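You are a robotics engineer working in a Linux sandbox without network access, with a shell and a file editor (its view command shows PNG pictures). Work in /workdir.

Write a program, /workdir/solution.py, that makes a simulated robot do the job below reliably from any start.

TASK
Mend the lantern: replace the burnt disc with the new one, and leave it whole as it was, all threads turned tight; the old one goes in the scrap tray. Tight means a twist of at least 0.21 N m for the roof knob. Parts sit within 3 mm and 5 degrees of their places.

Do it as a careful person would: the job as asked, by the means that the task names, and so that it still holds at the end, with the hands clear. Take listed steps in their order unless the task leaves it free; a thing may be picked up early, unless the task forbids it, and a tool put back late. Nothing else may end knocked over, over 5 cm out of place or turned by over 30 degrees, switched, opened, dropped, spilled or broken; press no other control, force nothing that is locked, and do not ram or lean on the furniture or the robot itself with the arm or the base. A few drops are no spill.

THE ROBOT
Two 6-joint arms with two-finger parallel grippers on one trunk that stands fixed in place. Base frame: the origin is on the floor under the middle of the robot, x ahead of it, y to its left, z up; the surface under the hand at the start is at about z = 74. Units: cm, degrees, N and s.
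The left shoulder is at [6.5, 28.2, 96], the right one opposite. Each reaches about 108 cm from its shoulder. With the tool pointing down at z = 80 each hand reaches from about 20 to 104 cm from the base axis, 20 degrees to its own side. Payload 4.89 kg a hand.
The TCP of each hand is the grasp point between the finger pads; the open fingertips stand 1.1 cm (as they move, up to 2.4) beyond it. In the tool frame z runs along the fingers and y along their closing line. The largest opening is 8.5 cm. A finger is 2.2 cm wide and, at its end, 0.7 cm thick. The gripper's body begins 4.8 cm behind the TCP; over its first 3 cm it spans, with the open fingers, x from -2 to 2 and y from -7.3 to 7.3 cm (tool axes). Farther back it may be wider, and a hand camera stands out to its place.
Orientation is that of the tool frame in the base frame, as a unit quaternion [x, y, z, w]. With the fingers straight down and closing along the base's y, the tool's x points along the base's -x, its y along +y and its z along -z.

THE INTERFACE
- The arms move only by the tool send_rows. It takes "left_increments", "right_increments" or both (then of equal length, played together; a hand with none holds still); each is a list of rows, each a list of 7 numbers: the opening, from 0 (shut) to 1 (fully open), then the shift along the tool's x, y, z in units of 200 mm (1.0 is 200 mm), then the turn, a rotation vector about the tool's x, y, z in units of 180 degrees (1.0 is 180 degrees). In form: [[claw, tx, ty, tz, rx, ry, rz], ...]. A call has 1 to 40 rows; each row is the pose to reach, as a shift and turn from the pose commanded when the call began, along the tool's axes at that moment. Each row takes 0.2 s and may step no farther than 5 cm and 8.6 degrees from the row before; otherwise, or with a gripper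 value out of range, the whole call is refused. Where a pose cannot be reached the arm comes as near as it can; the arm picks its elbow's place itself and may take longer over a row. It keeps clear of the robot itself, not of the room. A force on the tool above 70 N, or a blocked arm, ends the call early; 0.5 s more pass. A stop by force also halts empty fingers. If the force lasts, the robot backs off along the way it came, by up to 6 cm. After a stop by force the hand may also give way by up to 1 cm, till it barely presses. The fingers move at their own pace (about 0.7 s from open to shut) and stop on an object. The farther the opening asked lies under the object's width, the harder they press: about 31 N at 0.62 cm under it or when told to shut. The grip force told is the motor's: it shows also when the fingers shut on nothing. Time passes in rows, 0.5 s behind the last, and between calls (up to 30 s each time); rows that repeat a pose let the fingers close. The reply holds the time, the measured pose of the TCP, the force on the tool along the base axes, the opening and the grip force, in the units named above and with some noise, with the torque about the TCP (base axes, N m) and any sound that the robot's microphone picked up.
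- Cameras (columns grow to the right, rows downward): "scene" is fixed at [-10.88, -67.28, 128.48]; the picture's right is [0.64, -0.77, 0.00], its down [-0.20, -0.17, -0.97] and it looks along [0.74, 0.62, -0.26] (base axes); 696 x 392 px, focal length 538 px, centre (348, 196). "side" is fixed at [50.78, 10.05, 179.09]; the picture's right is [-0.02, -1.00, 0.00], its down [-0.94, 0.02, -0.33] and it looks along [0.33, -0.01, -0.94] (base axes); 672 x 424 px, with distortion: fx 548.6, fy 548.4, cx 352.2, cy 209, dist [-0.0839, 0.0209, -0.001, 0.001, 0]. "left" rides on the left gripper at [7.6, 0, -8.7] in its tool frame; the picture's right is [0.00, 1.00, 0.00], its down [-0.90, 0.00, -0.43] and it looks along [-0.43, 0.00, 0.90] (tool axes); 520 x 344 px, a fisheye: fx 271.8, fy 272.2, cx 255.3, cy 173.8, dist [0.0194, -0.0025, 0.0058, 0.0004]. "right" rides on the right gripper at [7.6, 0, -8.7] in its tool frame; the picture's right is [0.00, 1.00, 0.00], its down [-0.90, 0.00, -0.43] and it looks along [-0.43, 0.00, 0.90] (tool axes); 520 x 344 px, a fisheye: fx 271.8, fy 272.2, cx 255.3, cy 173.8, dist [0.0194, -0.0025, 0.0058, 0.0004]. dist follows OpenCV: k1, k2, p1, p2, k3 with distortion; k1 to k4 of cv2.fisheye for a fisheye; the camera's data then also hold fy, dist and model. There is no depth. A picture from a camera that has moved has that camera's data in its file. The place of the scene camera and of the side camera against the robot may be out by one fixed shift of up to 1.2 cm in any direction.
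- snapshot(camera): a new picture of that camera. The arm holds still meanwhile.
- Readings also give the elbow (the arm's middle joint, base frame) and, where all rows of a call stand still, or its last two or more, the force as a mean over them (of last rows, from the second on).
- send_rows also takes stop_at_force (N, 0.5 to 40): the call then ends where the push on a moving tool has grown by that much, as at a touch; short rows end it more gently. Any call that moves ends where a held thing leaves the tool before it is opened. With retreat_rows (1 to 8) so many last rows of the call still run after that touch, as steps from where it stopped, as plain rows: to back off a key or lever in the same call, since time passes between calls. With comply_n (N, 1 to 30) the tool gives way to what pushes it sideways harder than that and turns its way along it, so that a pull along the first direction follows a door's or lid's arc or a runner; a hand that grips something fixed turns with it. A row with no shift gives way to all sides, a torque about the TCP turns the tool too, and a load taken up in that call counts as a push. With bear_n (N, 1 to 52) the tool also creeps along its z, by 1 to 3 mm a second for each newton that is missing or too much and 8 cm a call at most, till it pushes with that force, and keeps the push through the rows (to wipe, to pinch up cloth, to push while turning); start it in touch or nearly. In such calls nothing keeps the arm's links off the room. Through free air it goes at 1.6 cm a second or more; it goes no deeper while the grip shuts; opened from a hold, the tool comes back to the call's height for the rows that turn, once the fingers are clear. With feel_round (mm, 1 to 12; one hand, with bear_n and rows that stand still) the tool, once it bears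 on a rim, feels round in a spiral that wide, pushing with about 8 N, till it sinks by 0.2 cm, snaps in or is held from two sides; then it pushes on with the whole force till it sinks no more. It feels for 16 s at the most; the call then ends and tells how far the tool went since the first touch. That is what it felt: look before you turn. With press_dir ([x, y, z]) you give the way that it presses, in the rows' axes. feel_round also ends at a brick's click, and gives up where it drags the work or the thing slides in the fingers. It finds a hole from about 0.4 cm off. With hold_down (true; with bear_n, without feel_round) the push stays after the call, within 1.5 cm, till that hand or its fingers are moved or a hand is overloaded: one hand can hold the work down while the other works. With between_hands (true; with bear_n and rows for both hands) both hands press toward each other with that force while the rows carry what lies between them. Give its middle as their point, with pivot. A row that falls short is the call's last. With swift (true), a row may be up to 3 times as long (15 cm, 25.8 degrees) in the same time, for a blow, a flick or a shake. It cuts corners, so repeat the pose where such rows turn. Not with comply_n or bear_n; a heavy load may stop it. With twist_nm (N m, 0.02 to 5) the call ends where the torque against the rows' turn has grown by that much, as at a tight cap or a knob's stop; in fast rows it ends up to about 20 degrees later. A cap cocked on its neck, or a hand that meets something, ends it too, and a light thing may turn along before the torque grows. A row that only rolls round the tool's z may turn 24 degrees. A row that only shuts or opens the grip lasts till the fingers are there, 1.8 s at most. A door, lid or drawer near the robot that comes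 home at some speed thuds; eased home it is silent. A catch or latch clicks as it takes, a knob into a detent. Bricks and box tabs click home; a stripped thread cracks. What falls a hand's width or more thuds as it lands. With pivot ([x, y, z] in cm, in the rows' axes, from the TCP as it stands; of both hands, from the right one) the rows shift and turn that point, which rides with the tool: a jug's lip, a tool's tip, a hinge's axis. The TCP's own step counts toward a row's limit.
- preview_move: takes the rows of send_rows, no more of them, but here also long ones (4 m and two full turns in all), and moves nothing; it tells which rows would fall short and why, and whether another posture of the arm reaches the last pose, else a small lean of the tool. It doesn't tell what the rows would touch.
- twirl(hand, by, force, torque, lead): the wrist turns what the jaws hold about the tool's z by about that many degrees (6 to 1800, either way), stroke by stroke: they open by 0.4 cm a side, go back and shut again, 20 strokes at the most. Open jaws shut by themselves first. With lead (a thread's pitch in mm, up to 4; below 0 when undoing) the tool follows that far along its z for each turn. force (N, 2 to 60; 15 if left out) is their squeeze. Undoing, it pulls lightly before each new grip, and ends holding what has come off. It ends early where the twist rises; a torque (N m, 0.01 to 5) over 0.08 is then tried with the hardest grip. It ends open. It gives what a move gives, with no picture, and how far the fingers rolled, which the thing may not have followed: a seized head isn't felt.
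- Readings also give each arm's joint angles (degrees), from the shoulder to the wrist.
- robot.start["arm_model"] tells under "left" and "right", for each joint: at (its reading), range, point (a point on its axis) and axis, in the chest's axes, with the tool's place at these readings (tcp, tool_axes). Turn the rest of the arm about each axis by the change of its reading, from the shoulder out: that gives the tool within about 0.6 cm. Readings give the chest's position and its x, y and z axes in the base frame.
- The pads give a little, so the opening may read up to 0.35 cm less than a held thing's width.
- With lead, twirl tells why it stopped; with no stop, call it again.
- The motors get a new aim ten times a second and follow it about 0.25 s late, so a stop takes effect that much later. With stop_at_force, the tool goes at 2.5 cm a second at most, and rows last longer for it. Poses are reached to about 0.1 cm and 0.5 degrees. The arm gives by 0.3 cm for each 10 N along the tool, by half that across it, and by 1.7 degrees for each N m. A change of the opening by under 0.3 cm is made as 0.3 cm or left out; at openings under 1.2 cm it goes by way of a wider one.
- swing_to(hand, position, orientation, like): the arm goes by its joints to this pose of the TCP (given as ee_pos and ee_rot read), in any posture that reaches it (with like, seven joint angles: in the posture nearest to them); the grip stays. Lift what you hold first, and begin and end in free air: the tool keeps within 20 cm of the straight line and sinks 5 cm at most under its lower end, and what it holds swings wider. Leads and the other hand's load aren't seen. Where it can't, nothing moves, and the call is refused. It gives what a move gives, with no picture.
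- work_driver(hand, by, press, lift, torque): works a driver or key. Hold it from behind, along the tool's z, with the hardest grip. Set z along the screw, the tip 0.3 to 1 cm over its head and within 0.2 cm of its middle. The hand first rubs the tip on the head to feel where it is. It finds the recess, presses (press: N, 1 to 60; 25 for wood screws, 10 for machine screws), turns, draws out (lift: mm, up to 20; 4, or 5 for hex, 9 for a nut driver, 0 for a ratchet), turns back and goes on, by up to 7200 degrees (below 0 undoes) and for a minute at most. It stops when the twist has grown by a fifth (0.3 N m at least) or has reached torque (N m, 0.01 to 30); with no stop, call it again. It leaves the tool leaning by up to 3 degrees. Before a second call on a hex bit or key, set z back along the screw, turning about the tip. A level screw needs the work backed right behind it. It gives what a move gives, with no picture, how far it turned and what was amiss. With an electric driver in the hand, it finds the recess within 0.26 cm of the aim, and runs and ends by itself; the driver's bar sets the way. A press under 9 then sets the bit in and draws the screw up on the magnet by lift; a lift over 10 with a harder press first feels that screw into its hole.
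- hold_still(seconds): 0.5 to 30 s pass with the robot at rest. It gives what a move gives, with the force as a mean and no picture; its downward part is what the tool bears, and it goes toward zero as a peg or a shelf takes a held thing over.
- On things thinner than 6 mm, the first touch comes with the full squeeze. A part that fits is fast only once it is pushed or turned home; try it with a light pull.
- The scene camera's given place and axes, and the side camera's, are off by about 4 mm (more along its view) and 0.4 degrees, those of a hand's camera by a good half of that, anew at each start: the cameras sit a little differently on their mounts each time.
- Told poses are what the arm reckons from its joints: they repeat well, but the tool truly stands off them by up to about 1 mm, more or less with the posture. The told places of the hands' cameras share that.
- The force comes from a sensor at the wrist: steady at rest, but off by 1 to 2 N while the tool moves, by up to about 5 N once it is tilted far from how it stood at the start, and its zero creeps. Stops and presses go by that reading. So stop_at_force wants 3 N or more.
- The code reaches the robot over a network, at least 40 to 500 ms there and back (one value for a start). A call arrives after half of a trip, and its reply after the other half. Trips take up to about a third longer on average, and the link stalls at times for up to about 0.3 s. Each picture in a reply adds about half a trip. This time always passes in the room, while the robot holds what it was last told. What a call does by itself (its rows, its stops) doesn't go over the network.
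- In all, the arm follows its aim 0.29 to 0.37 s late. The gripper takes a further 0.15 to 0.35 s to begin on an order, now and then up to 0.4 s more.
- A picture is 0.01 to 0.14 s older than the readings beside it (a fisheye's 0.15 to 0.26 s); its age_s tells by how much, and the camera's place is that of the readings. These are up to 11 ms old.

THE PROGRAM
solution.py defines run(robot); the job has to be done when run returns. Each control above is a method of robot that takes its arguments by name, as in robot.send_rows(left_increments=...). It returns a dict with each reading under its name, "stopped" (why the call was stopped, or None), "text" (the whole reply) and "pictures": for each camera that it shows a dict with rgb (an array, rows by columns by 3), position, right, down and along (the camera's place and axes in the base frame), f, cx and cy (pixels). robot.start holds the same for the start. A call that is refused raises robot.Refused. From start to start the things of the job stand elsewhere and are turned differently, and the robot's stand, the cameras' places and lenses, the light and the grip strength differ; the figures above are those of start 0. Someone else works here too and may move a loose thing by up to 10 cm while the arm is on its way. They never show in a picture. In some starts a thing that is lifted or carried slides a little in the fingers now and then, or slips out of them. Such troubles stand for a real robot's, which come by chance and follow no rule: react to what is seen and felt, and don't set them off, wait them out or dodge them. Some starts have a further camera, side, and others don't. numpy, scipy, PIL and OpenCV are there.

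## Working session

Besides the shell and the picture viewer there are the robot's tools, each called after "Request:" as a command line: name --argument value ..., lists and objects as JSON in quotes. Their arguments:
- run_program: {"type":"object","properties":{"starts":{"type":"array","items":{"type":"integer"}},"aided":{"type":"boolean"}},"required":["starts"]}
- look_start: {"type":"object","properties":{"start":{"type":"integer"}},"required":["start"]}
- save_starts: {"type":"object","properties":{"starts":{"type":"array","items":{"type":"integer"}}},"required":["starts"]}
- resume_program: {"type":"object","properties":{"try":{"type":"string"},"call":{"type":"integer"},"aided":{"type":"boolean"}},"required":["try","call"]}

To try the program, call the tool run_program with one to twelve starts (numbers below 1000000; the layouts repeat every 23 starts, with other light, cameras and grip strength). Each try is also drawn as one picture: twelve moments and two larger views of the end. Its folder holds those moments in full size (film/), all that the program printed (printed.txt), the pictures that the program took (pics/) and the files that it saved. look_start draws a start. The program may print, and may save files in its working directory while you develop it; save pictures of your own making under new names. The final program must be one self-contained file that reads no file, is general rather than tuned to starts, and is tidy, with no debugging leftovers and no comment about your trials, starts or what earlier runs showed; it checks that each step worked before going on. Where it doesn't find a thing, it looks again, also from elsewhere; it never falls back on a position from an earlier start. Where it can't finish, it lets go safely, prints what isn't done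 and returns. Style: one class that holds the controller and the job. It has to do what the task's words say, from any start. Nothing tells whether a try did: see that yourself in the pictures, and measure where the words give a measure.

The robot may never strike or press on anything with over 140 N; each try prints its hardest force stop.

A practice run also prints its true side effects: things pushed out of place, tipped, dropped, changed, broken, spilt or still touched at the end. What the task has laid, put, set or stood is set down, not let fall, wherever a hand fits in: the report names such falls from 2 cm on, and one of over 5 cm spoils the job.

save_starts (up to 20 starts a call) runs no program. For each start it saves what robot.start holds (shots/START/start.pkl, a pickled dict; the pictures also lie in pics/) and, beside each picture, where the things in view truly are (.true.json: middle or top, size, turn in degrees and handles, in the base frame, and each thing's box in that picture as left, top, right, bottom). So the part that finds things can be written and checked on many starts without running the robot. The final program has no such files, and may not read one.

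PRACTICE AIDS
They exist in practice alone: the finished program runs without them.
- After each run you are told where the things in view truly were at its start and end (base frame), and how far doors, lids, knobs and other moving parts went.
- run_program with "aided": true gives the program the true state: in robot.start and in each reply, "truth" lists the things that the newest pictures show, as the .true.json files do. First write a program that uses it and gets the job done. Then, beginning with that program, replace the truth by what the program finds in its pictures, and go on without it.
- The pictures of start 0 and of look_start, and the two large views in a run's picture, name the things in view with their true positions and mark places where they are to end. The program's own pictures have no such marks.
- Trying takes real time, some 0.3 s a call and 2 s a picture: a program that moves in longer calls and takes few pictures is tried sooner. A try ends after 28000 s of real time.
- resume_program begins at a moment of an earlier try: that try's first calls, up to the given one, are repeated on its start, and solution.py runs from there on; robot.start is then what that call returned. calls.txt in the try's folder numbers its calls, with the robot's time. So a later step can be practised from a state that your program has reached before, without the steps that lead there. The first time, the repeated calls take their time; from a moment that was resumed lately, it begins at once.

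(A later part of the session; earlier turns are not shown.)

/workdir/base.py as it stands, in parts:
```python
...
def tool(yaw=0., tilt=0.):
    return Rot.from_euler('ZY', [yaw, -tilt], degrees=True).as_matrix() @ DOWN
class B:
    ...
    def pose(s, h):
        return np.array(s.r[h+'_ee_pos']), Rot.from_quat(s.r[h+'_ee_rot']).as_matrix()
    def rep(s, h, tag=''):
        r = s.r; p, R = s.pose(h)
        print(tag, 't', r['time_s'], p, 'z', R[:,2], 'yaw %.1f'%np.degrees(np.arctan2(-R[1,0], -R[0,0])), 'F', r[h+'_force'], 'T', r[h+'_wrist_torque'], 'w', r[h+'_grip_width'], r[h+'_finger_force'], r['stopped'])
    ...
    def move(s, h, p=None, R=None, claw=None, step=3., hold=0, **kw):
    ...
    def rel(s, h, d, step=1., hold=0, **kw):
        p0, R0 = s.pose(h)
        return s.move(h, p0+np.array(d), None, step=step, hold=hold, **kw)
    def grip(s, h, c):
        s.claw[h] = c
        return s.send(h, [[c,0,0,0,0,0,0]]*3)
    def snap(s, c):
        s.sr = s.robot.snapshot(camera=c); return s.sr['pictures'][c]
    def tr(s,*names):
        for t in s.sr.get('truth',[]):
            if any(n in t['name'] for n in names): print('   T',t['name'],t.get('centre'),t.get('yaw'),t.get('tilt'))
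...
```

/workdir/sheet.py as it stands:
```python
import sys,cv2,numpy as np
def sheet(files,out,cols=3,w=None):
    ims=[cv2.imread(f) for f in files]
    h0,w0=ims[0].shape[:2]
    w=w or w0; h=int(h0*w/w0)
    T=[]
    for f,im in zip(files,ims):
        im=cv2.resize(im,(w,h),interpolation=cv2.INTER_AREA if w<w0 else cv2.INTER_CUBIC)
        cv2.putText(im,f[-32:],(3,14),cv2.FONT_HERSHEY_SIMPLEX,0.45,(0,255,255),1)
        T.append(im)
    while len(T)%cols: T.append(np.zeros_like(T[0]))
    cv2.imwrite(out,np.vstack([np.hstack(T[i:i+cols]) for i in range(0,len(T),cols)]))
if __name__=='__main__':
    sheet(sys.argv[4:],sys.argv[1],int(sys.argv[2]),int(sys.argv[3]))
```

View /workdir/v/a.png

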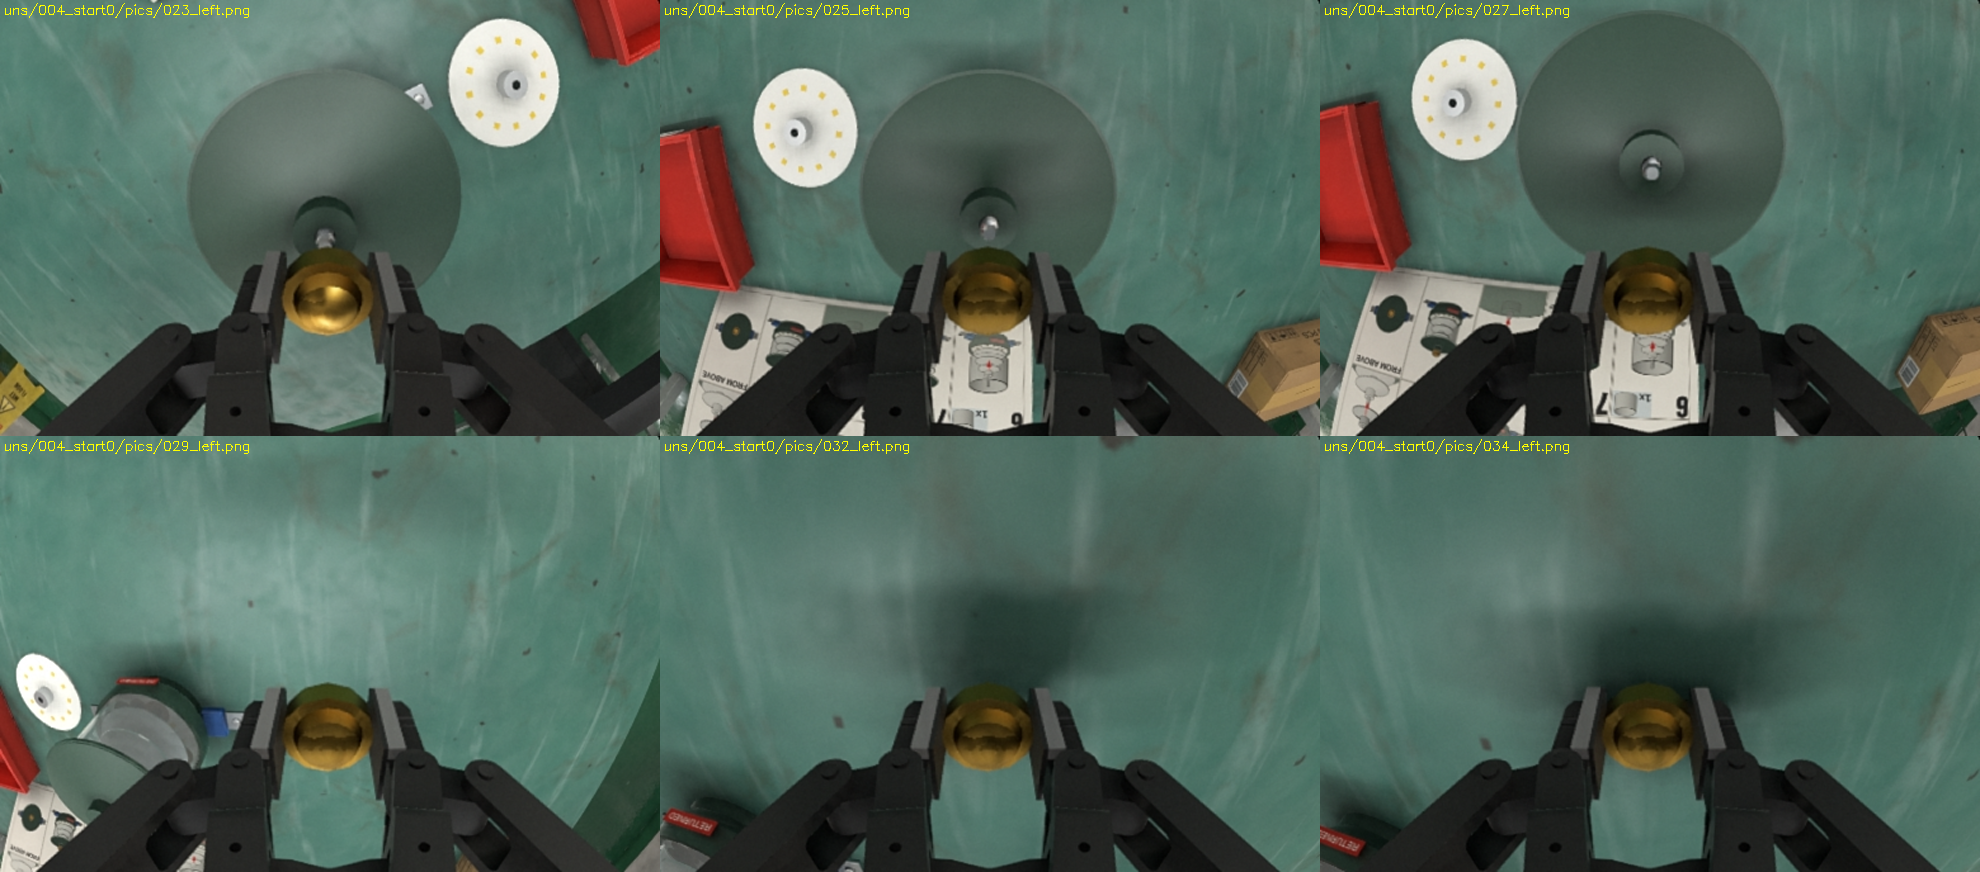

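```bash
cd /workdir; cat > cam.py <<'E'
import numpy as np, cv2, json
class Cam:
    def __init__(s, d):
        s.p=np.array(d['position'],float); R=np.array([d['right'],d['down'],d['along']],float)
        u,_,vt=np.linalg.svd(R); s.R=u@vt
        s.f=np.array([d['f'],d.get('fy',d['f'])]); s.c=np.array([d['cx'],d['cy']]); s.model=d.get('model'); s.k=np.array(d.get('dist',[0]*5),float)
        s.rgb=d.get('rgb')
    @staticmethod
    def load(png):
        d=json.load(open(png[:-4]+'.json')); d['rgb']=cv2.imread(png)[:,:,::-1].copy(); return Cam(d)
    def proj(s,P):
        q=(np.asarray(P,float)-s.p)@s.R.T
        if s.model=='fisheye':
            r=np.hypot(q[...,0],q[...,1])+1e-9; th=np.arctan2(r,q[...,2]); t2=th*th
            td=th*(1+t2*(s.k[0]+t2*(s.k[1]+t2*(s.k[2]+t2*s.k[3]))))
            return q[...,:2]*(td/r)[...,None]*s.f+s.c
        x=q[...,0]/q[...,2]; y=q[...,1]/q[...,2]; r2=x*x+y*y; k=s.k
        g=1+r2*(k[0]+r2*(k[1]+r2*k[4]))
        return np.stack([x*g+2*k[2]*x*y+k[3]*(r2+2*x*x), y*g+k[2]*(r2+2*y*y)+2*k[3]*x*y],-1)*s.f+s.c
    def ray(s,uv):
        m=(np.asarray(uv,float)-s.c)/s.f
        if s.model=='fisheye':
            td=np.linalg.norm(m,axis=-1)+1e-9; th=td.copy()
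            for _ in range(10):
                t2=th*th; th=td/(1+t2*(s.k[0]+t2*(s.k[1]+t2*(s.k[2]+t2*s.k[3]))))
            q=np.concatenate([m*(np.sin(th)/td)[...,None],np.cos(th)[...,None]],-1)
        else:
            u=cv2.undistortPoints(m.reshape(-1,1,2),np.eye(3),s.k).reshape(m.shape); q=np.concatenate([u,np.ones(u.shape[:-1]+(1,))],-1)
        return q@s.R
    def plane(s,uv,z):
        d=s.ray(uv); return s.p+d*((z-s.p[2])/d[...,2])[...,None]
    def ortho(s,x0,x1,y0,y1,z,res):
        X,Y=np.meshgrid(np.arange(x1,x0,-res),np.arange(y1,y0,-res),indexing='ij')
        uv=s.proj(np.stack([X,Y,np.full_like(X,z)],-1)).astype(np.float32)
        return cv2.remap(s.rgb,uv[...,0],uv[...,1],cv2.INTER_CUBIC)
E
cat > o1.py <<'E'
from cam import *
T=[]
for s in (0,9,17,14,1,6):
    c=Cam.load(f'shots/{s}/pics/000_side.png')
    im=c.ortho(30,140,-70,100,74,0.25)[:,:,::-1].copy()
    for x in range(40,140,10):
        r=int((140-x)*4); cv2.line(im,(0,r),(680,r),(0,200,200),1); cv2.putText(im,str(x),(0,r),0,0.4,(0,255,255))
    for y in range(-60,100,20):
        r=int((100-y)*4); cv2.line(im,(r,0),(r,440),(0,200,200),1); cv2.putText(im,str(y),(r,435),0,0.4,(0,255,255))
    T.append(im)
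cv2.imwrite('v/a.png',np.vstack([np.hstack(T[:3]),np.hstack(T[3:])]))
E
python3 o1.py
cat > e1.py <<'E'
def run(robot):
    b = B(robot); L='left'
    b.claw[L]=0
    b.grip(L,0.55); b.rel(L,[0,0,8],step=3); b.snap(L)
    b.move(L,[75,38,97],tool(),step=4)
    b.move(L,[86,25,95],tool(),step=4); b.rep(L)
    b.r=robot.hold_still(seconds=1); b.rep(L); b.snap(L)
    def take(name,ztop,park,zlow,claw=0.45):
        b.move(L,[86,25,ztop+3],tool(),claw=claw); b.snap(L)
        b.move(L,[86,25,ztop-0.5],tool(),step=0.3,stop_at_force=4); b.rep(L,name+' touch')
        b.rel(L,[0,0,0.25]); b.grip(L,0); b.rep(L,'grip'); b.snap(L)
        p,_=b.pose(L)
        b.move(L,[86,25,97],tool(),step=1,stop_at_force=10); b.rep(L,'up'); b.snap(L); b.tr(name)
        b.move(L,[*park,97],tool(),step=4); b.snap(L)
        b.move(L,[*park,zlow+1],tool(),step=4); b.rep(L)
        b.move(L,[*park,zlow-1],tool(),step=.3,stop_at_force=4); b.rep(L,'down'); b.snap(L); b.tr(name)
        b.grip(L,0.5); b.rel(L,[0,0,8],step=4); b.snap(L)
        b.move(L,[*park,97],tool(),step=4); b.snap(L)
        b.move(L,[86,25,97],tool(),step=4); b.snap(L)
    take('roof',91.3,[86,48],77.6)
    b.move(L,[80,25,97],tool(),claw=0.25); b.snap(L); b.snap('scene')
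    b.move(L,[79.9,25,93],tool(90),claw=0.25); b.snap(L); b.rep(L)
    b.move(L,[79.9,25,88.3],tool(90),step=0.5,stop_at_force=4); b.snap(L); b.rep(L)
    b.grip(L,0); b.rep(L); b.snap(L); b.snap('scene')
E
cat base.py e1.py > solution.py
```

```text
(no output)
```

View /workdir/v/a.png

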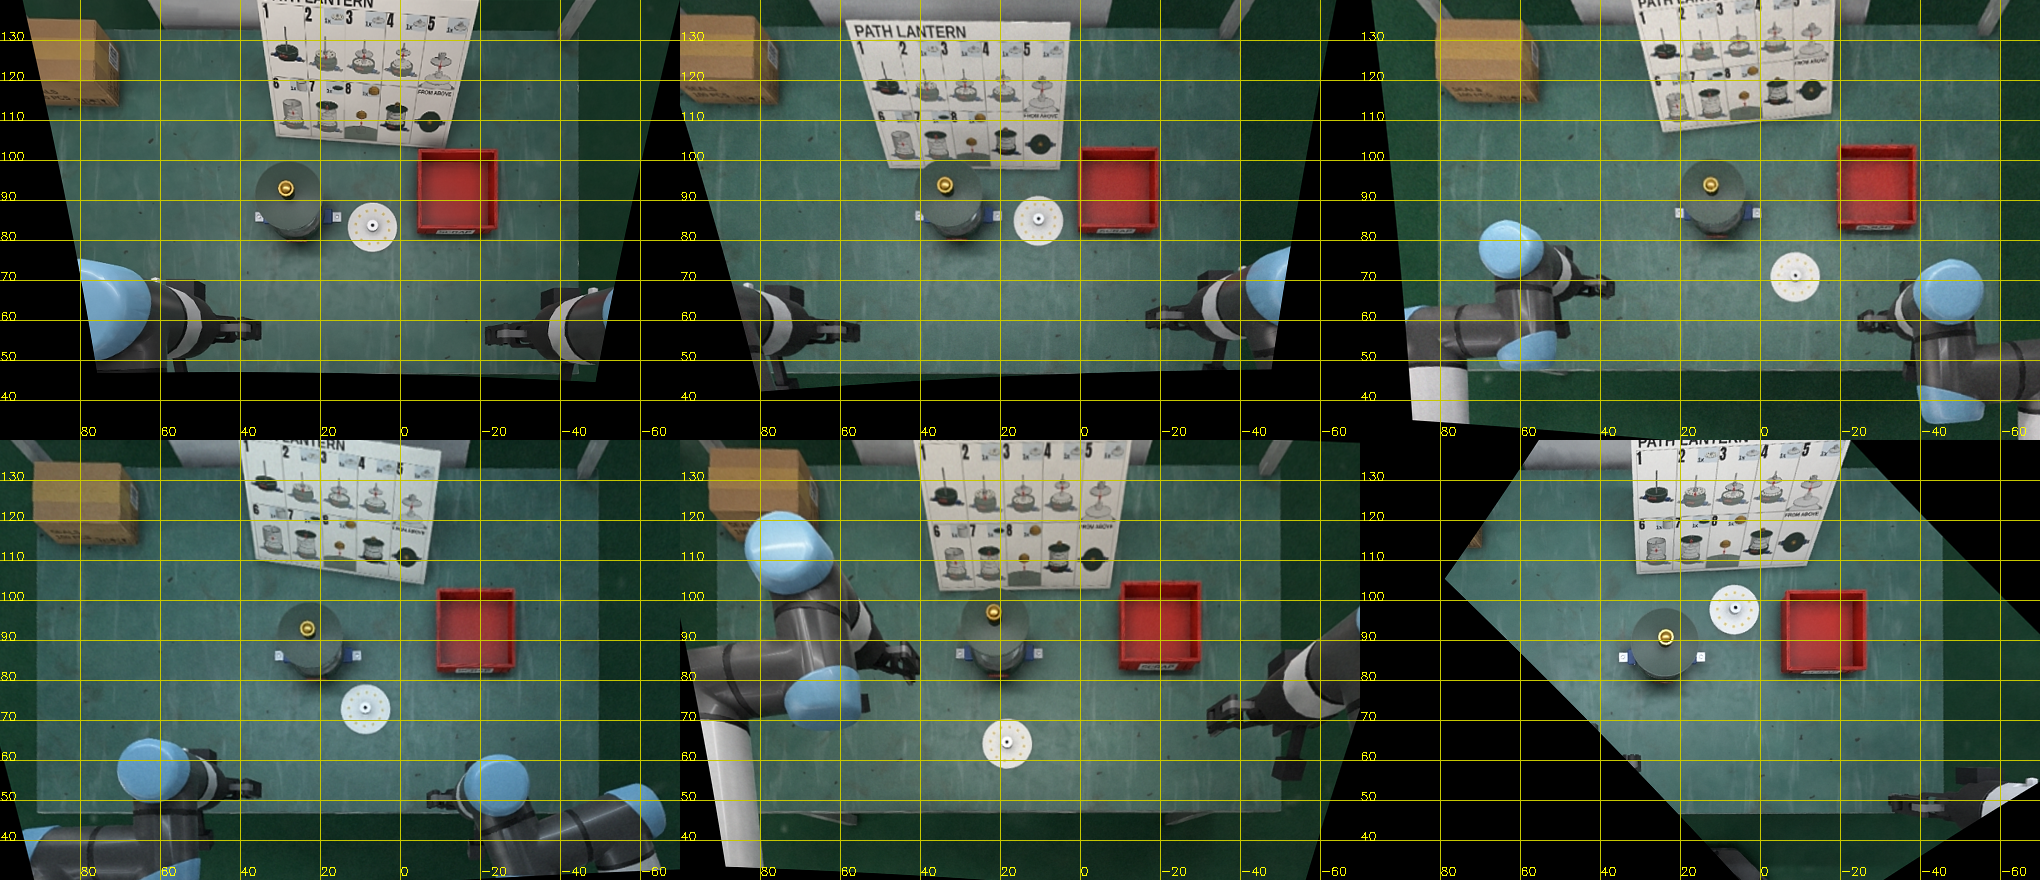

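Request:
resume_program --try "004_start0" --call 27 --aided true

```text
start 0: the program ran to its end; ended at 271 s after 37 calls; force stops 0; side effects: ln globe is still touched; picture: runs/005_start0/film.png
truly, at the start (base frame, cm): new disc middle [83.5, 6.6, 74.9], turned -160.0 degrees; large louvre middle [86.0, 25.0, 81.1], turned -90.0 degrees; medium louvre middle [86.0, 25.0, 83.7], turned -90.0 degrees; small louvre middle [86.0, 25.0, 86.3], turned -90.0 degrees; lantern globe middle [86.0, 25.0, 83.0], turned -90.0 degrees; lantern roof middle [86.0, 25.0, 89.1], turned -90.0 degrees; roof knob middle [86.0, 25.0, 91.5], turned -90.0 degrees; burnt disc middle [86.0, 25.0, 78.9], turned -90.0 degrees; scrap tray top [91.0, -13.5, 74.4], turned -90.0 degrees
truly, at the end (base frame, cm): new disc middle [83.5, 6.6, 74.9], turned -160.0 degrees; large louvre middle [86.0, 25.0, 81.1], turned -90.0 degrees; medium louvre middle [86.0, 25.0, 83.7], turned -90.0 degrees; small louvre middle [86.0, 25.0, 86.3], turned -90.0 degrees; lantern globe middle [85.9, 24.9, 83.0], turned -91.0 degrees; lantern roof middle [86.0, 47.8, 75.3], turned -90.0 degrees; roof knob middle [70.1, 44.8, 75.1], turned -90.0 degrees; burnt disc middle [86.0, 25.0, 78.9], turned -90.0 degrees; scrap tray top [91.0, -13.5, 74.4], turned -90.0 degrees; lantern leaflet middle [114.0, 8.8, 87.3], turned -94.0 degrees; scrap tray middle [91.0, -13.5, 76.7], turned -90.0 degrees
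 t 235.1 [85.93 24.94 94.99] z [-0.002  0.002 -1.   ] yaw 0.2 F [0.4, 0.2, 0.5] T [-0.06, 0.06, 0.0] w 4.68 0.1 None
 t 236.7 [86.01 25.04 94.99] z [ 0.  0. -1.] yaw 0.2 F [0.2, -0.6, 0.2] T [0.06, 0.01, -0.02] w 4.68 0.1 None
roof touch t 241.7 [86.05 25.02 91.28] z [ 0.  0. -1.] yaw -0.3 F [0.2, -0.1, 0.9] T [0.01, 0.04, 0.01] w 3.87 0.3 stopped in row 12 (left hand): the force on the tool changed by as much as was asked; the commanded pose now lies on the row's line, as far along as the tool got
grip t 244.5 [86.04 25.06 91.5 ] z [ 0.  0. -1.] yaw 0.2 F [-0.1, 1.8, 1.0] T [0.16, 0.0, 0.02] w 2.99 30.8 None
up t 247.6 [85.99 24.99 97.01] z [ 0.  0. -1.] yaw -0.2 F [0.4, -0.6, -2.5] T [0.06, 0.04, -0.02] w 2.99 30.5 None
   T lantern roof [85.9, 24.8, 94.6] -90.0 0
   T roof knob [70.1, 44.8, 75.1] -90.0 0
 t 251.5 [86.   47.97 78.65] z [ 0.002  0.    -1.   ] yaw 0.2 F [0.5, -0.3, -1.9] T [0.03, 0.07, 0.0] w 2.99 30.6 None
down t 253.3 [85.99 47.96 77.69] z [ 0.  0. -1.] yaw 0.2 F [0.5, -0.3, -1.4] T [0.1, 0.12, 0.03] w 2.99 31.0 stopped in row 6 (left hand): the force on the tool changed by as much as was asked; the commanded pose now lies on the row's line, as far along as the tool got
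   T lantern roof [86.0, 47.8, 75.3] -90.0 0
   T roof knob [70.1, 44.8, 75.1] -90.0 0
 t 265.4 [79.93 24.99 93.06] z [-0.004 -0.001 -1.   ] yaw 89.9 F [0.5, -1.0, 0.9] T [0.12, 0.06, 0.0] w 2.16 0.0 None
 t 268.2 [79.94 25.   88.28] z [ 0.001  0.004 -1.   ] yaw 89.7 F [0.3, 0.1, 0.6] T [-0.02, 0.03, 0.01] w 2.16 0.0 None
 t 270.3 [79.93 25.   88.27] z [ 0.003  0.003 -1.   ] yaw 90.3 F [-0.1, -0.1, 0.7] T [0.03, 0.06, 0.01] w 0.44 28.5 None
```

```bash
cd /workdir; ls runs/005_start0/pics/*.png | sed 's/.*pics.//' | tr '\n' ' '; tail -5 runs/005_start0/calls.txt | tr '\n' ';'; python3 sheet.py v/a.png 4 500 $(ls runs/005_start0/pics/*left.png) $(ls runs/005_start0/pics/*scene.png | tail -1)
```

```text
038_left.png 042_left.png 045_left.png 049_left.png 051_left.png 053_left.png 057_left.png 060_left.png 062_left.png 064_left.png 066_left.png 067_scene.png 069_left.png 071_left.png 073_left.png 074_scene.png 60 268.2 s send_rows;61 268.3 s snapshot;62 270.3 s send_rows;63 270.4 s snapshot;64 270.5 s snapshot;
```

View /workdir/v/a.png

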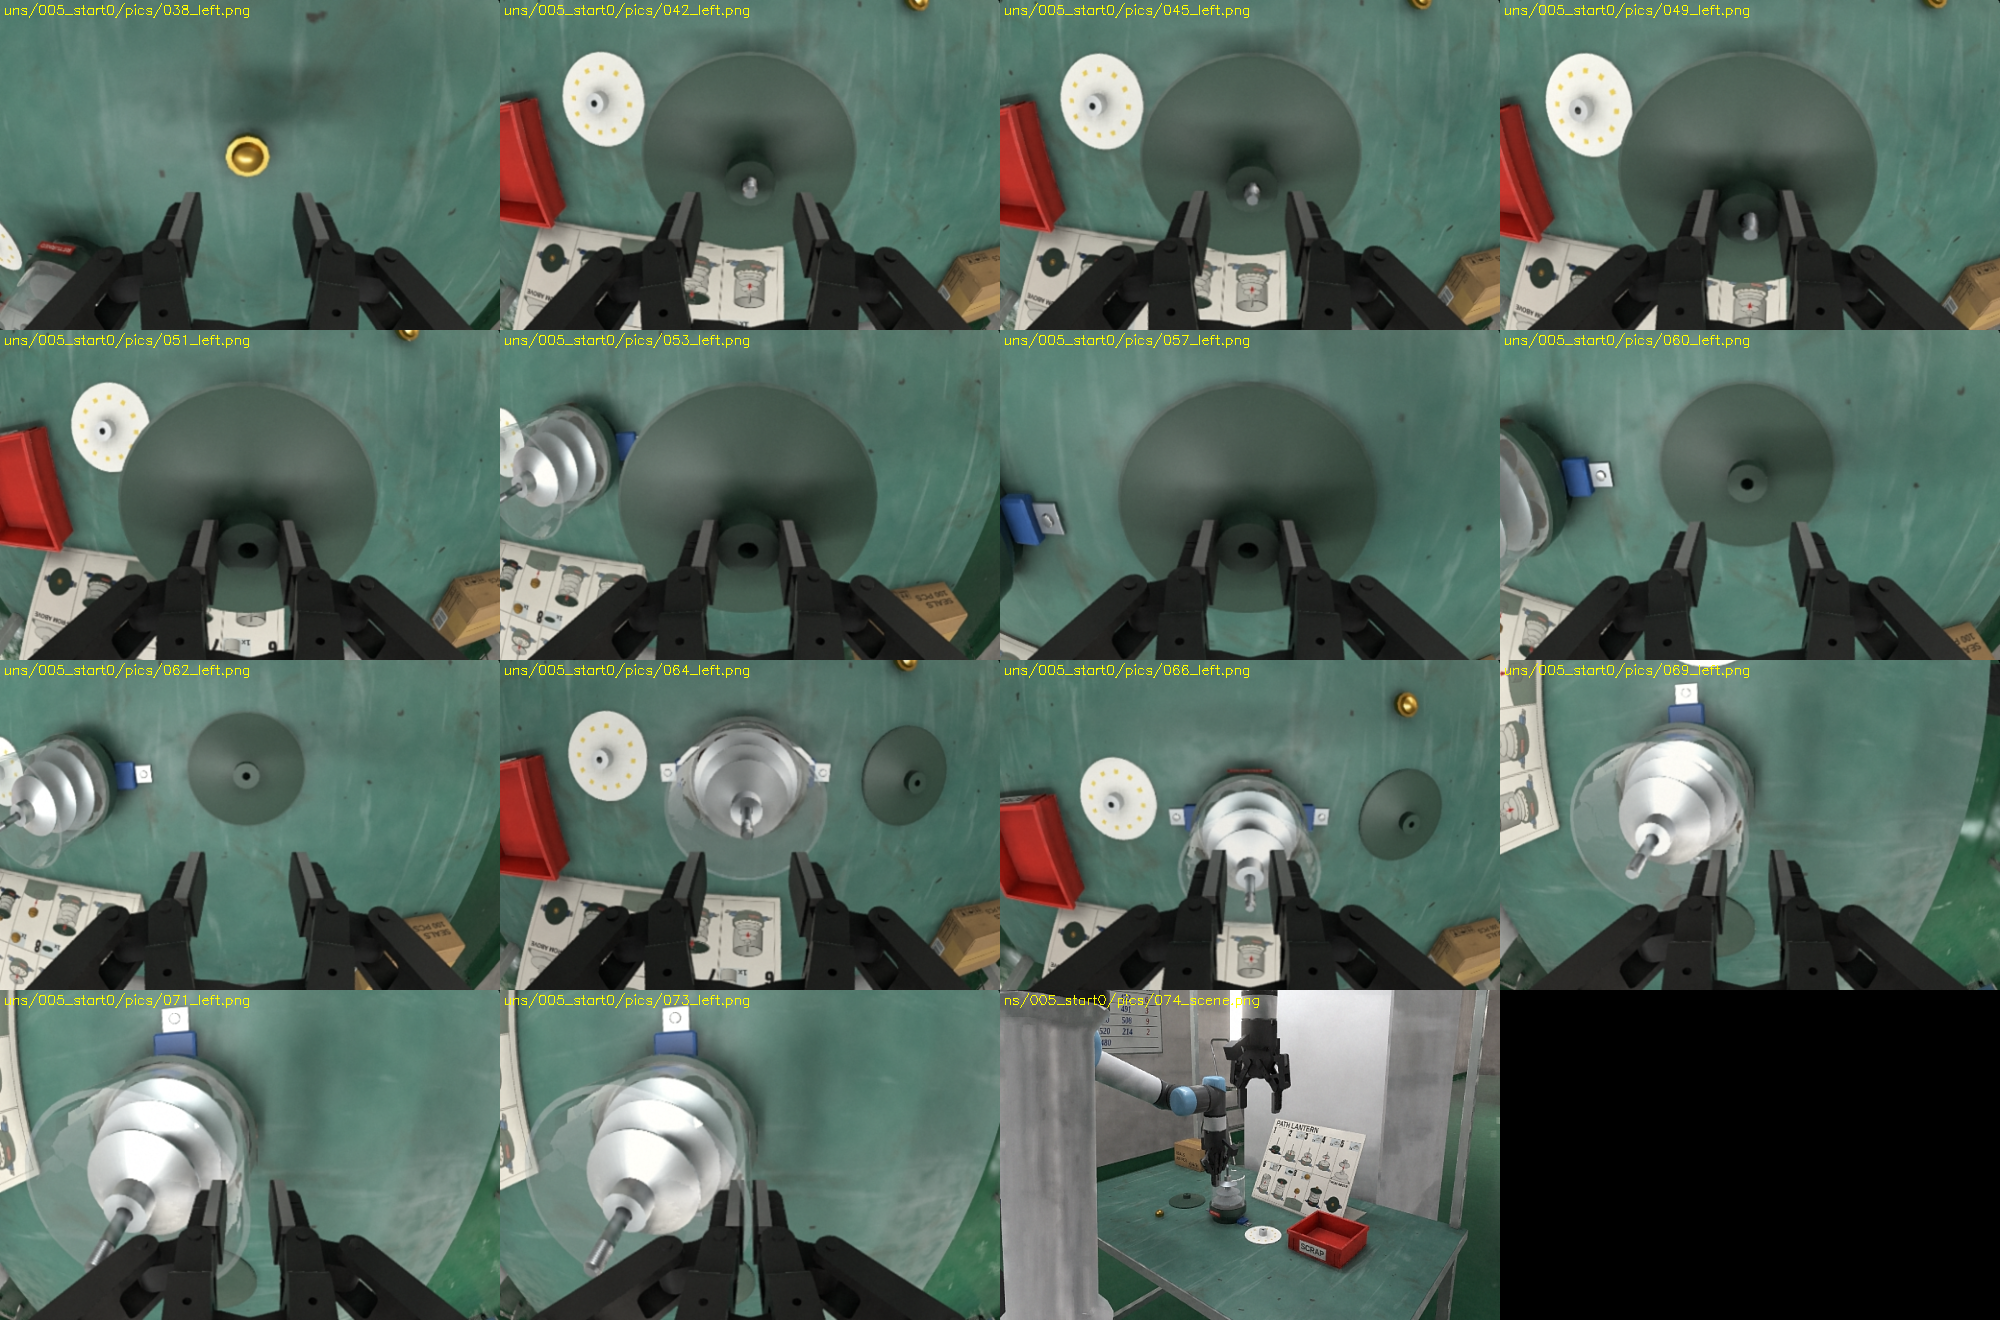

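```bash
cd /workdir; cat > e1.py <<'E'
def run(robot):
    b = B(robot); L='left'
    b.claw[L]=0
    b.move(L,[79.9,25,103],tool(90),step=1.5,stop_at_force=10); b.rep(L,'up'); b.snap(L); b.tr('globe')
    b.move(L,[79.9,66,103],tool(90),step=4); b.rep(L); b.snap(L); b.tr('globe')
    b.move(L,[79.9,66,85],tool(90),step=4); b.rep(L); b.snap(L); b.tr('globe')
    b.move(L,[79.9,66,83],tool(90),step=.3,stop_at_force=4); b.rep(L); b.tr('globe')
    b.grip(L,0.25); b.rel(L,[0,0,8],step=4); b.snap(L); b.tr('globe')
    b.move(L,[86,66,97],tool(0),claw=1,hold=1); b.snap(L)
    b.move(L,[76,60,102],tool(0),hold=1); b.snap(L)
    R=tool(0,30)
    off=R@np.array([0.3,0,2.0])
    def at(x,y,z): return np.array([x,y,z])-off
    def take(name,zg,zfoot,park):
        b.move(L,at(86,25,97),R,claw=0.5,step=4,hold=2); b.snap(L)
        b.move(L,at(86,25,zg+1.2),R,step=2,stop_at_force=8); b.rep(L); b.snap(L)
        b.move(L,at(86,25,zg-1.5),R,step=0.3,stop_at_force=4); b.rep(L,name+' touch'); print(b.pose(L)[0]+off)
        b.rel(L,[0,0,0.25]); b.grip(L,0); b.rep(L,'grip'); b.snap(L); b.tr(name)
        z=(b.pose(L)[0]+off)[2]-zfoot
        b.move(L,at(86,25,93+z),R,step=1,stop_at_force=10); b.rep(L,'up'); b.snap(L); b.tr(name)
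        b.move(L,at(*park,93+z),R,step=4)
        b.move(L,at(*park,75+z),R,step=4); b.rep(L); b.snap(L)
        b.move(L,at(*park,73+z),R,step=.3,stop_at_force=4); b.rep(L,'down'); b.tr(name)
        b.grip(L,0.5); b.rel(L,[0,0,6],step=4,hold=1); b.snap(L); b.tr(name)
        b.move(L,at(*park,97),R,step=4)
    take('small',87.2,85,[72,60])
    take('medium',84.6,82.4,[60,50])
    take('large',82.0,79.8,[70,33])
    take('burnt',79.4,78,[66,10])
    b.move(L,at(86,25,97),R,claw=0.5,step=4,hold=2); b.snap(L)
    b.move(L,[86,25,97],tool(),step=4,hold=2); b.snap(L)
    b.move(L,[68,45,110],tool(),claw=1,step=4,hold=2); b.snap(L); b.snap('scene'); b.snap('side')
    b.move(L,[68,15,105],tool(),claw=1,step=4,hold=2); b.snap(L)
E
cat base.py e1.py > solution.py
```

```text
(no output)
```

Request:
resume_program --try "005_start0" --call 62 --aided true

```text
start 0: the program ran to its end; ended at 428 s after 96 calls; force stops 0; side effects: none; picture: runs/006_start0/film.png
truly, at the start (base frame, cm): new disc middle [83.5, 6.6, 74.9], turned -160.0 degrees; large louvre middle [86.0, 25.0, 81.1], turned -90.0 degrees; medium louvre middle [86.0, 25.0, 83.7], turned -90.0 degrees; small louvre middle [86.0, 25.0, 86.3], turned -90.0 degrees; lantern globe middle [86.0, 25.0, 83.0], turned -90.0 degrees; lantern roof middle [86.0, 25.0, 89.1], turned -90.0 degrees; roof knob middle [86.0, 25.0, 91.5], turned -90.0 degrees; burnt disc middle [86.0, 25.0, 78.9], turned -90.0 degrees; scrap tray top [91.0, -13.5, 74.4], turned -90.0 degrees
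truly, at the end (base frame, cm): new disc middle [83.5, 6.6, 74.9], turned -160.0 degrees; large louvre middle [70.0, 33.0, 75.3], turned -90.0 degrees; medium louvre middle [60.1, 49.9, 75.3], turned -91.0 degrees; small louvre middle [72.1, 59.9, 75.3], turned -90.0 degrees; lantern globe middle [85.9, 65.8, 78.7], turned -91.0 degrees; lantern roof middle [86.0, 47.8, 75.3], turned -90.0 degrees; roof knob middle [70.1, 44.8, 75.1], turned -90.0 degrees; burnt disc middle [66.0, 9.9, 74.9], turned -90.0 degrees; scrap tray top [91.0, -13.5, 74.4], turned -90.0 degrees
-91.0 0
 t 362.7 [85.22 24.93 85.14] z [ 0.499 -0.    -0.867] yaw -0.5 F [1.0, -0.3, 0.9] T [0.02, 0.16, 0.01] w 4.32 0.0 None
large touch t 365.4 [85.27 25.1  83.08] z [ 0.502  0.    -0.865] yaw -0.0 F [0.1, 0.0, 1.8] T [0.01, 0.12, 0.02] w 4.32 0.2 stopped in row 10 (left hand): the force on the tool changed by as much as was asked; the commanded pose now lies on the row's line, as far along as the tool got
[86.01  25.1   81.198]
grip t 368.3 [85.27 25.09 83.47] z [ 0.502 -0.002 -0.865] yaw 0.0 F [-0.1, -0.3, 3.9] T [0.05, 0.08, 0.01] w 2.39 31.1 None
   T large louvre [86.0, 24.9, 81.1] -90.0 0
up t 374.5 [85.24 25.   96.51] z [ 0.502 -0.002 -0.865] yaw 0.0 F [0.7, 0.1, -0.4] T [-0.01, 0.09, -0.03] w 2.39 30.3 None
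   T large louvre [86.0, 24.8, 94.2] -90.0 0
 t 378.1 [69.09 33.04 78.61] z [ 0.499 -0.002 -0.867] yaw 0.0 F [0.0, -0.1, 0.0] T [0.03, 0.03, 0.0] w 2.39 30.9 None
down t 379.9 [69.23 33.08 77.66] z [ 0.5   -0.002 -0.866] yaw 0.0 F [0.8, -0.5, 1.6] T [0.02, 0.06, -0.01] w 2.39 31.2 stopped in row 6 (left hand): the force on the tool changed by as much as was asked; the commanded pose now lies on the row's line, as far along as the tool got
   T large louvre [69.9, 32.9, 76.3] -90.0 0
   T large louvre [70.0, 33.0, 75.3] -90.0 0
 t 394.6 [85.31 25.02 82.54] z [ 0.504 -0.001 -0.864] yaw 0.2 F [0.6, -0.2, 0.7] T [0.02, 0.11, 0.01] w 4.32 0.1 None
burnt touch t 396.6 [85.28 25.03 81.5 ] z [ 0.504  0.002 -0.864] yaw -0.0 F [-0.5, -0.6, 0.6] T [0.06, 0.05, 0.0] w 4.32 0.1 stopped in row 6 (left hand): the force on the tool changed by as much as was asked; the commanded pose now lies on the row's line, as far along as the tool got
[86.02  25.03  79.618]
grip t 399.2 [85.29 25.08 81.75] z [ 0.499 -0.003 -0.867] yaw -0.3 F [1.0, 0.5, 0.8] T [0.1, 0.08, 0.03] w 2.6 30.6 None
   T burnt disc [86.0, 24.9, 78.9] -90.0 0
up t 406.1 [85.24 24.9  96.75] z [ 0.497  0.003 -0.868] yaw 0.2 F [1.2, 0.0, -1.0] T [-0.01, 0.14, -0.02] w 2.6 31.1 None
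   T burnt disc [85.9, 24.8, 93.9] -90.0 0
 t 410.0 [65.21 10.01 78.86] z [ 0.495 -0.    -0.869] yaw 0.4 F [0.5, -0.5, -0.3] T [0.05, 0.11, 0.02] w 2.6 31.0 None
down t 412.1 [65.27  9.99 77.72] z [ 0.502 -0.001 -0.865] yaw -0.3 F [0.6, -0.4, 1.1] T [-0.02, 0.07, 0.02] w 2.6 31.0 stopped in row 7 (left hand): the force on the tool changed by as much as was asked; the commanded pose now lies on the row's line, as far along as the tool got
   T burnt disc [65.9, 9.9, 76.0] -90.0 0
   T burnt disc [66.0, 9.9, 74.9] -90.0 0
```

```bash
cd /workdir; cut -c1-150 runs/006_start0/printed.txt | head -32; ls runs/006_start0/pics/*.png | sed 's/.*pics.//' | tr '\n' ' '; F=($(ls runs/006_start0/pics/*left.png)); python3 sheet.py v/a.png 4 500 ${F[@]:0:18} ${F[@]: -10}
```

```text
up t 276.9 [ 79.8   25.02 102.96] z [ 0.003 -0.003 -1.   ] yaw 89.7 F [0.1, -0.3, -1.8] T [0.03, 0.09, -0.01] w 0.44 28.9 None
   T lantern globe [85.8, 24.8, 97.8] -91.0 0
 t 280.9 [ 79.92  65.93 103.11] z [-0.     0.003 -1.   ] yaw 90.2 F [0.6, -0.4, -0.6] T [0.04, 0.16, 0.0] w 0.44 28.4 None
   T lantern globe [86.0, 65.8, 97.9] -91.0 0
 t 283.7 [79.9  66.02 84.94] z [-0.     0.003 -1.   ] yaw 90.2 F [0.6, -0.3, -0.8] T [0.04, 0.16, 0.0] w 0.44 28.1 None
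   T lantern globe [85.9, 65.9, 79.7] -91.0 0
 t 285.8 [79.92 66.01 83.96] z [ 0.001  0.001 -1.   ] yaw 89.8 F [0.9, -0.2, 1.2] T [0.12, 0.09, 0.0] w 0.44 28.9 stopped in row 6 (left hand): the fo
   T lantern globe [85.9, 65.9, 79.7] -91.0 0
   T lantern globe [85.9, 65.8, 78.7] -91.0 0
 t 301.6 [85.25 25.02 90.25] z [ 0.497  0.001 -0.868] yaw -0.3 F [0.2, -0.1, 0.3] T [0.01, 0.02, -0.01] w 4.24 0.0 None
small touch t 304.3 [85.3  24.99 88.1 ] z [ 0.502  0.002 -0.865] yaw 0.4 F [0.3, -0.2, 1.5] T [0.07, 0.02, 0.02] w 4.24 0.2 stopped in row 9 (left han
[86.04  24.99  86.218]
grip t 307.2 [85.27 25.07 88.62] z [ 0.504  0.002 -0.864] yaw 0.4 F [-0.7, 1.8, 4.7] T [0.1, 0.07, 0.04] w 2.39 30.9 None
   T small louvre [86.0, 24.9, 86.3] -90.0 0
up t 311.2 [85.32 24.94 96.32] z [ 0.499 -0.002 -0.867] yaw -0.1 F [0.4, -0.2, -0.4] T [0.02, 0.04, -0.01] w 2.39 30.5 None
   T small louvre [86.0, 24.8, 94.0] -90.0 0
 t 315.9 [71.25 59.96 78.57] z [ 0.5   -0.002 -0.866] yaw 0.0 F [1.0, -0.3, 0.4] T [0.03, 0.16, 0.0] w 2.39 30.9 None
down t 317.8 [71.3  60.01 77.62] z [ 0.5   -0.002 -0.866] yaw 0.0 F [0.5, -0.3, 1.5] T [0.06, 0.08, 0.03] w 2.39 30.8 stopped in row 6 (left hand): th
   T small louvre [72.1, 59.8, 76.2] -90.0 0
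   T small louvre [72.1, 59.9, 75.3] -90.0 0
 t 331.2 [85.33 25.01 87.71] z [ 0.504  0.    -0.864] yaw -0.0 F [0.9, -0.3, 0.3] T [0.04, 0.1, 0.02] w 4.29 0.2 None
medium touch t 334.0 [85.26 25.03 85.62] z [ 0.493  0.002 -0.87 ] yaw -0.0 F [0.4, -0.3, 1.6] T [0.02, 0.08, 0.01] w 4.32 0.4 stopped in row 10 (left 
[86.    25.03  83.738]
grip t 336.9 [85.27 25.08 86.04] z [ 0.495  0.002 -0.869] yaw -0.0 F [0.0, 0.3, 4.0] T [0.12, 0.1, 0.05] w 2.39 30.4 None
   T medium louvre [86.0, 24.9, 83.7] -90.0 0
up t 342.0 [85.24 24.96 96.47] z [ 0.497 -0.003 -0.868] yaw 0.3 F [0.7, -0.5, -0.3] T [0.07, 0.08, 0.0] w 2.39 31.1 None
   T medium louvre [86.0, 24.8, 94.1] -90.0 0
 t 346.6 [59.31 50.03 78.67] z [ 0.502  0.002 -0.865] yaw -0.0 F [0.7, -0.4, 0.5] T [0.04, 0.14, 0.02] w 2.39 30.4 None
down t 348.5 [59.25 49.98 77.62] z [ 0.504  0.    -0.864] yaw -0.0 F [0.9, -0.3, 1.3] T [0.03, 0.13, 0.01] w 2.39 30.4 stopped in row 6 (left hand): t
   T medium louvre [60.1, 50.0, 76.3] -91.0 0
   T medium louvre [60.1, 49.9, 75.3] -91.0 0
 t 362.7 [85.22 24.93 85.14] z [ 0.499 -0.    -0.867] yaw -0.5 F [1.0, -0.3, 0.9] T [0.02, 0.16, 0.01] w 4.32 0.0 None
077_left.png 080_left.png 082_left.png 086_left.png 088_left.png 090_left.png 093_left.png 095_left.png 099_left.png 101_left.png 105_left.png 109_left.png 112_left.png 115_left.png 119_left.png 121_left.png 124_left.png 129_left.png 132_left.png 134_left.png 138_left.png 141_left.png 144_left.png 148_left.png 151_left.png 154_left.png 158_left.png 160_left.png 163_left.png 167_left.png 171_left.png 173_left.png 175_left.png 176_scene.png 177_side.png 179_left.png 
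```

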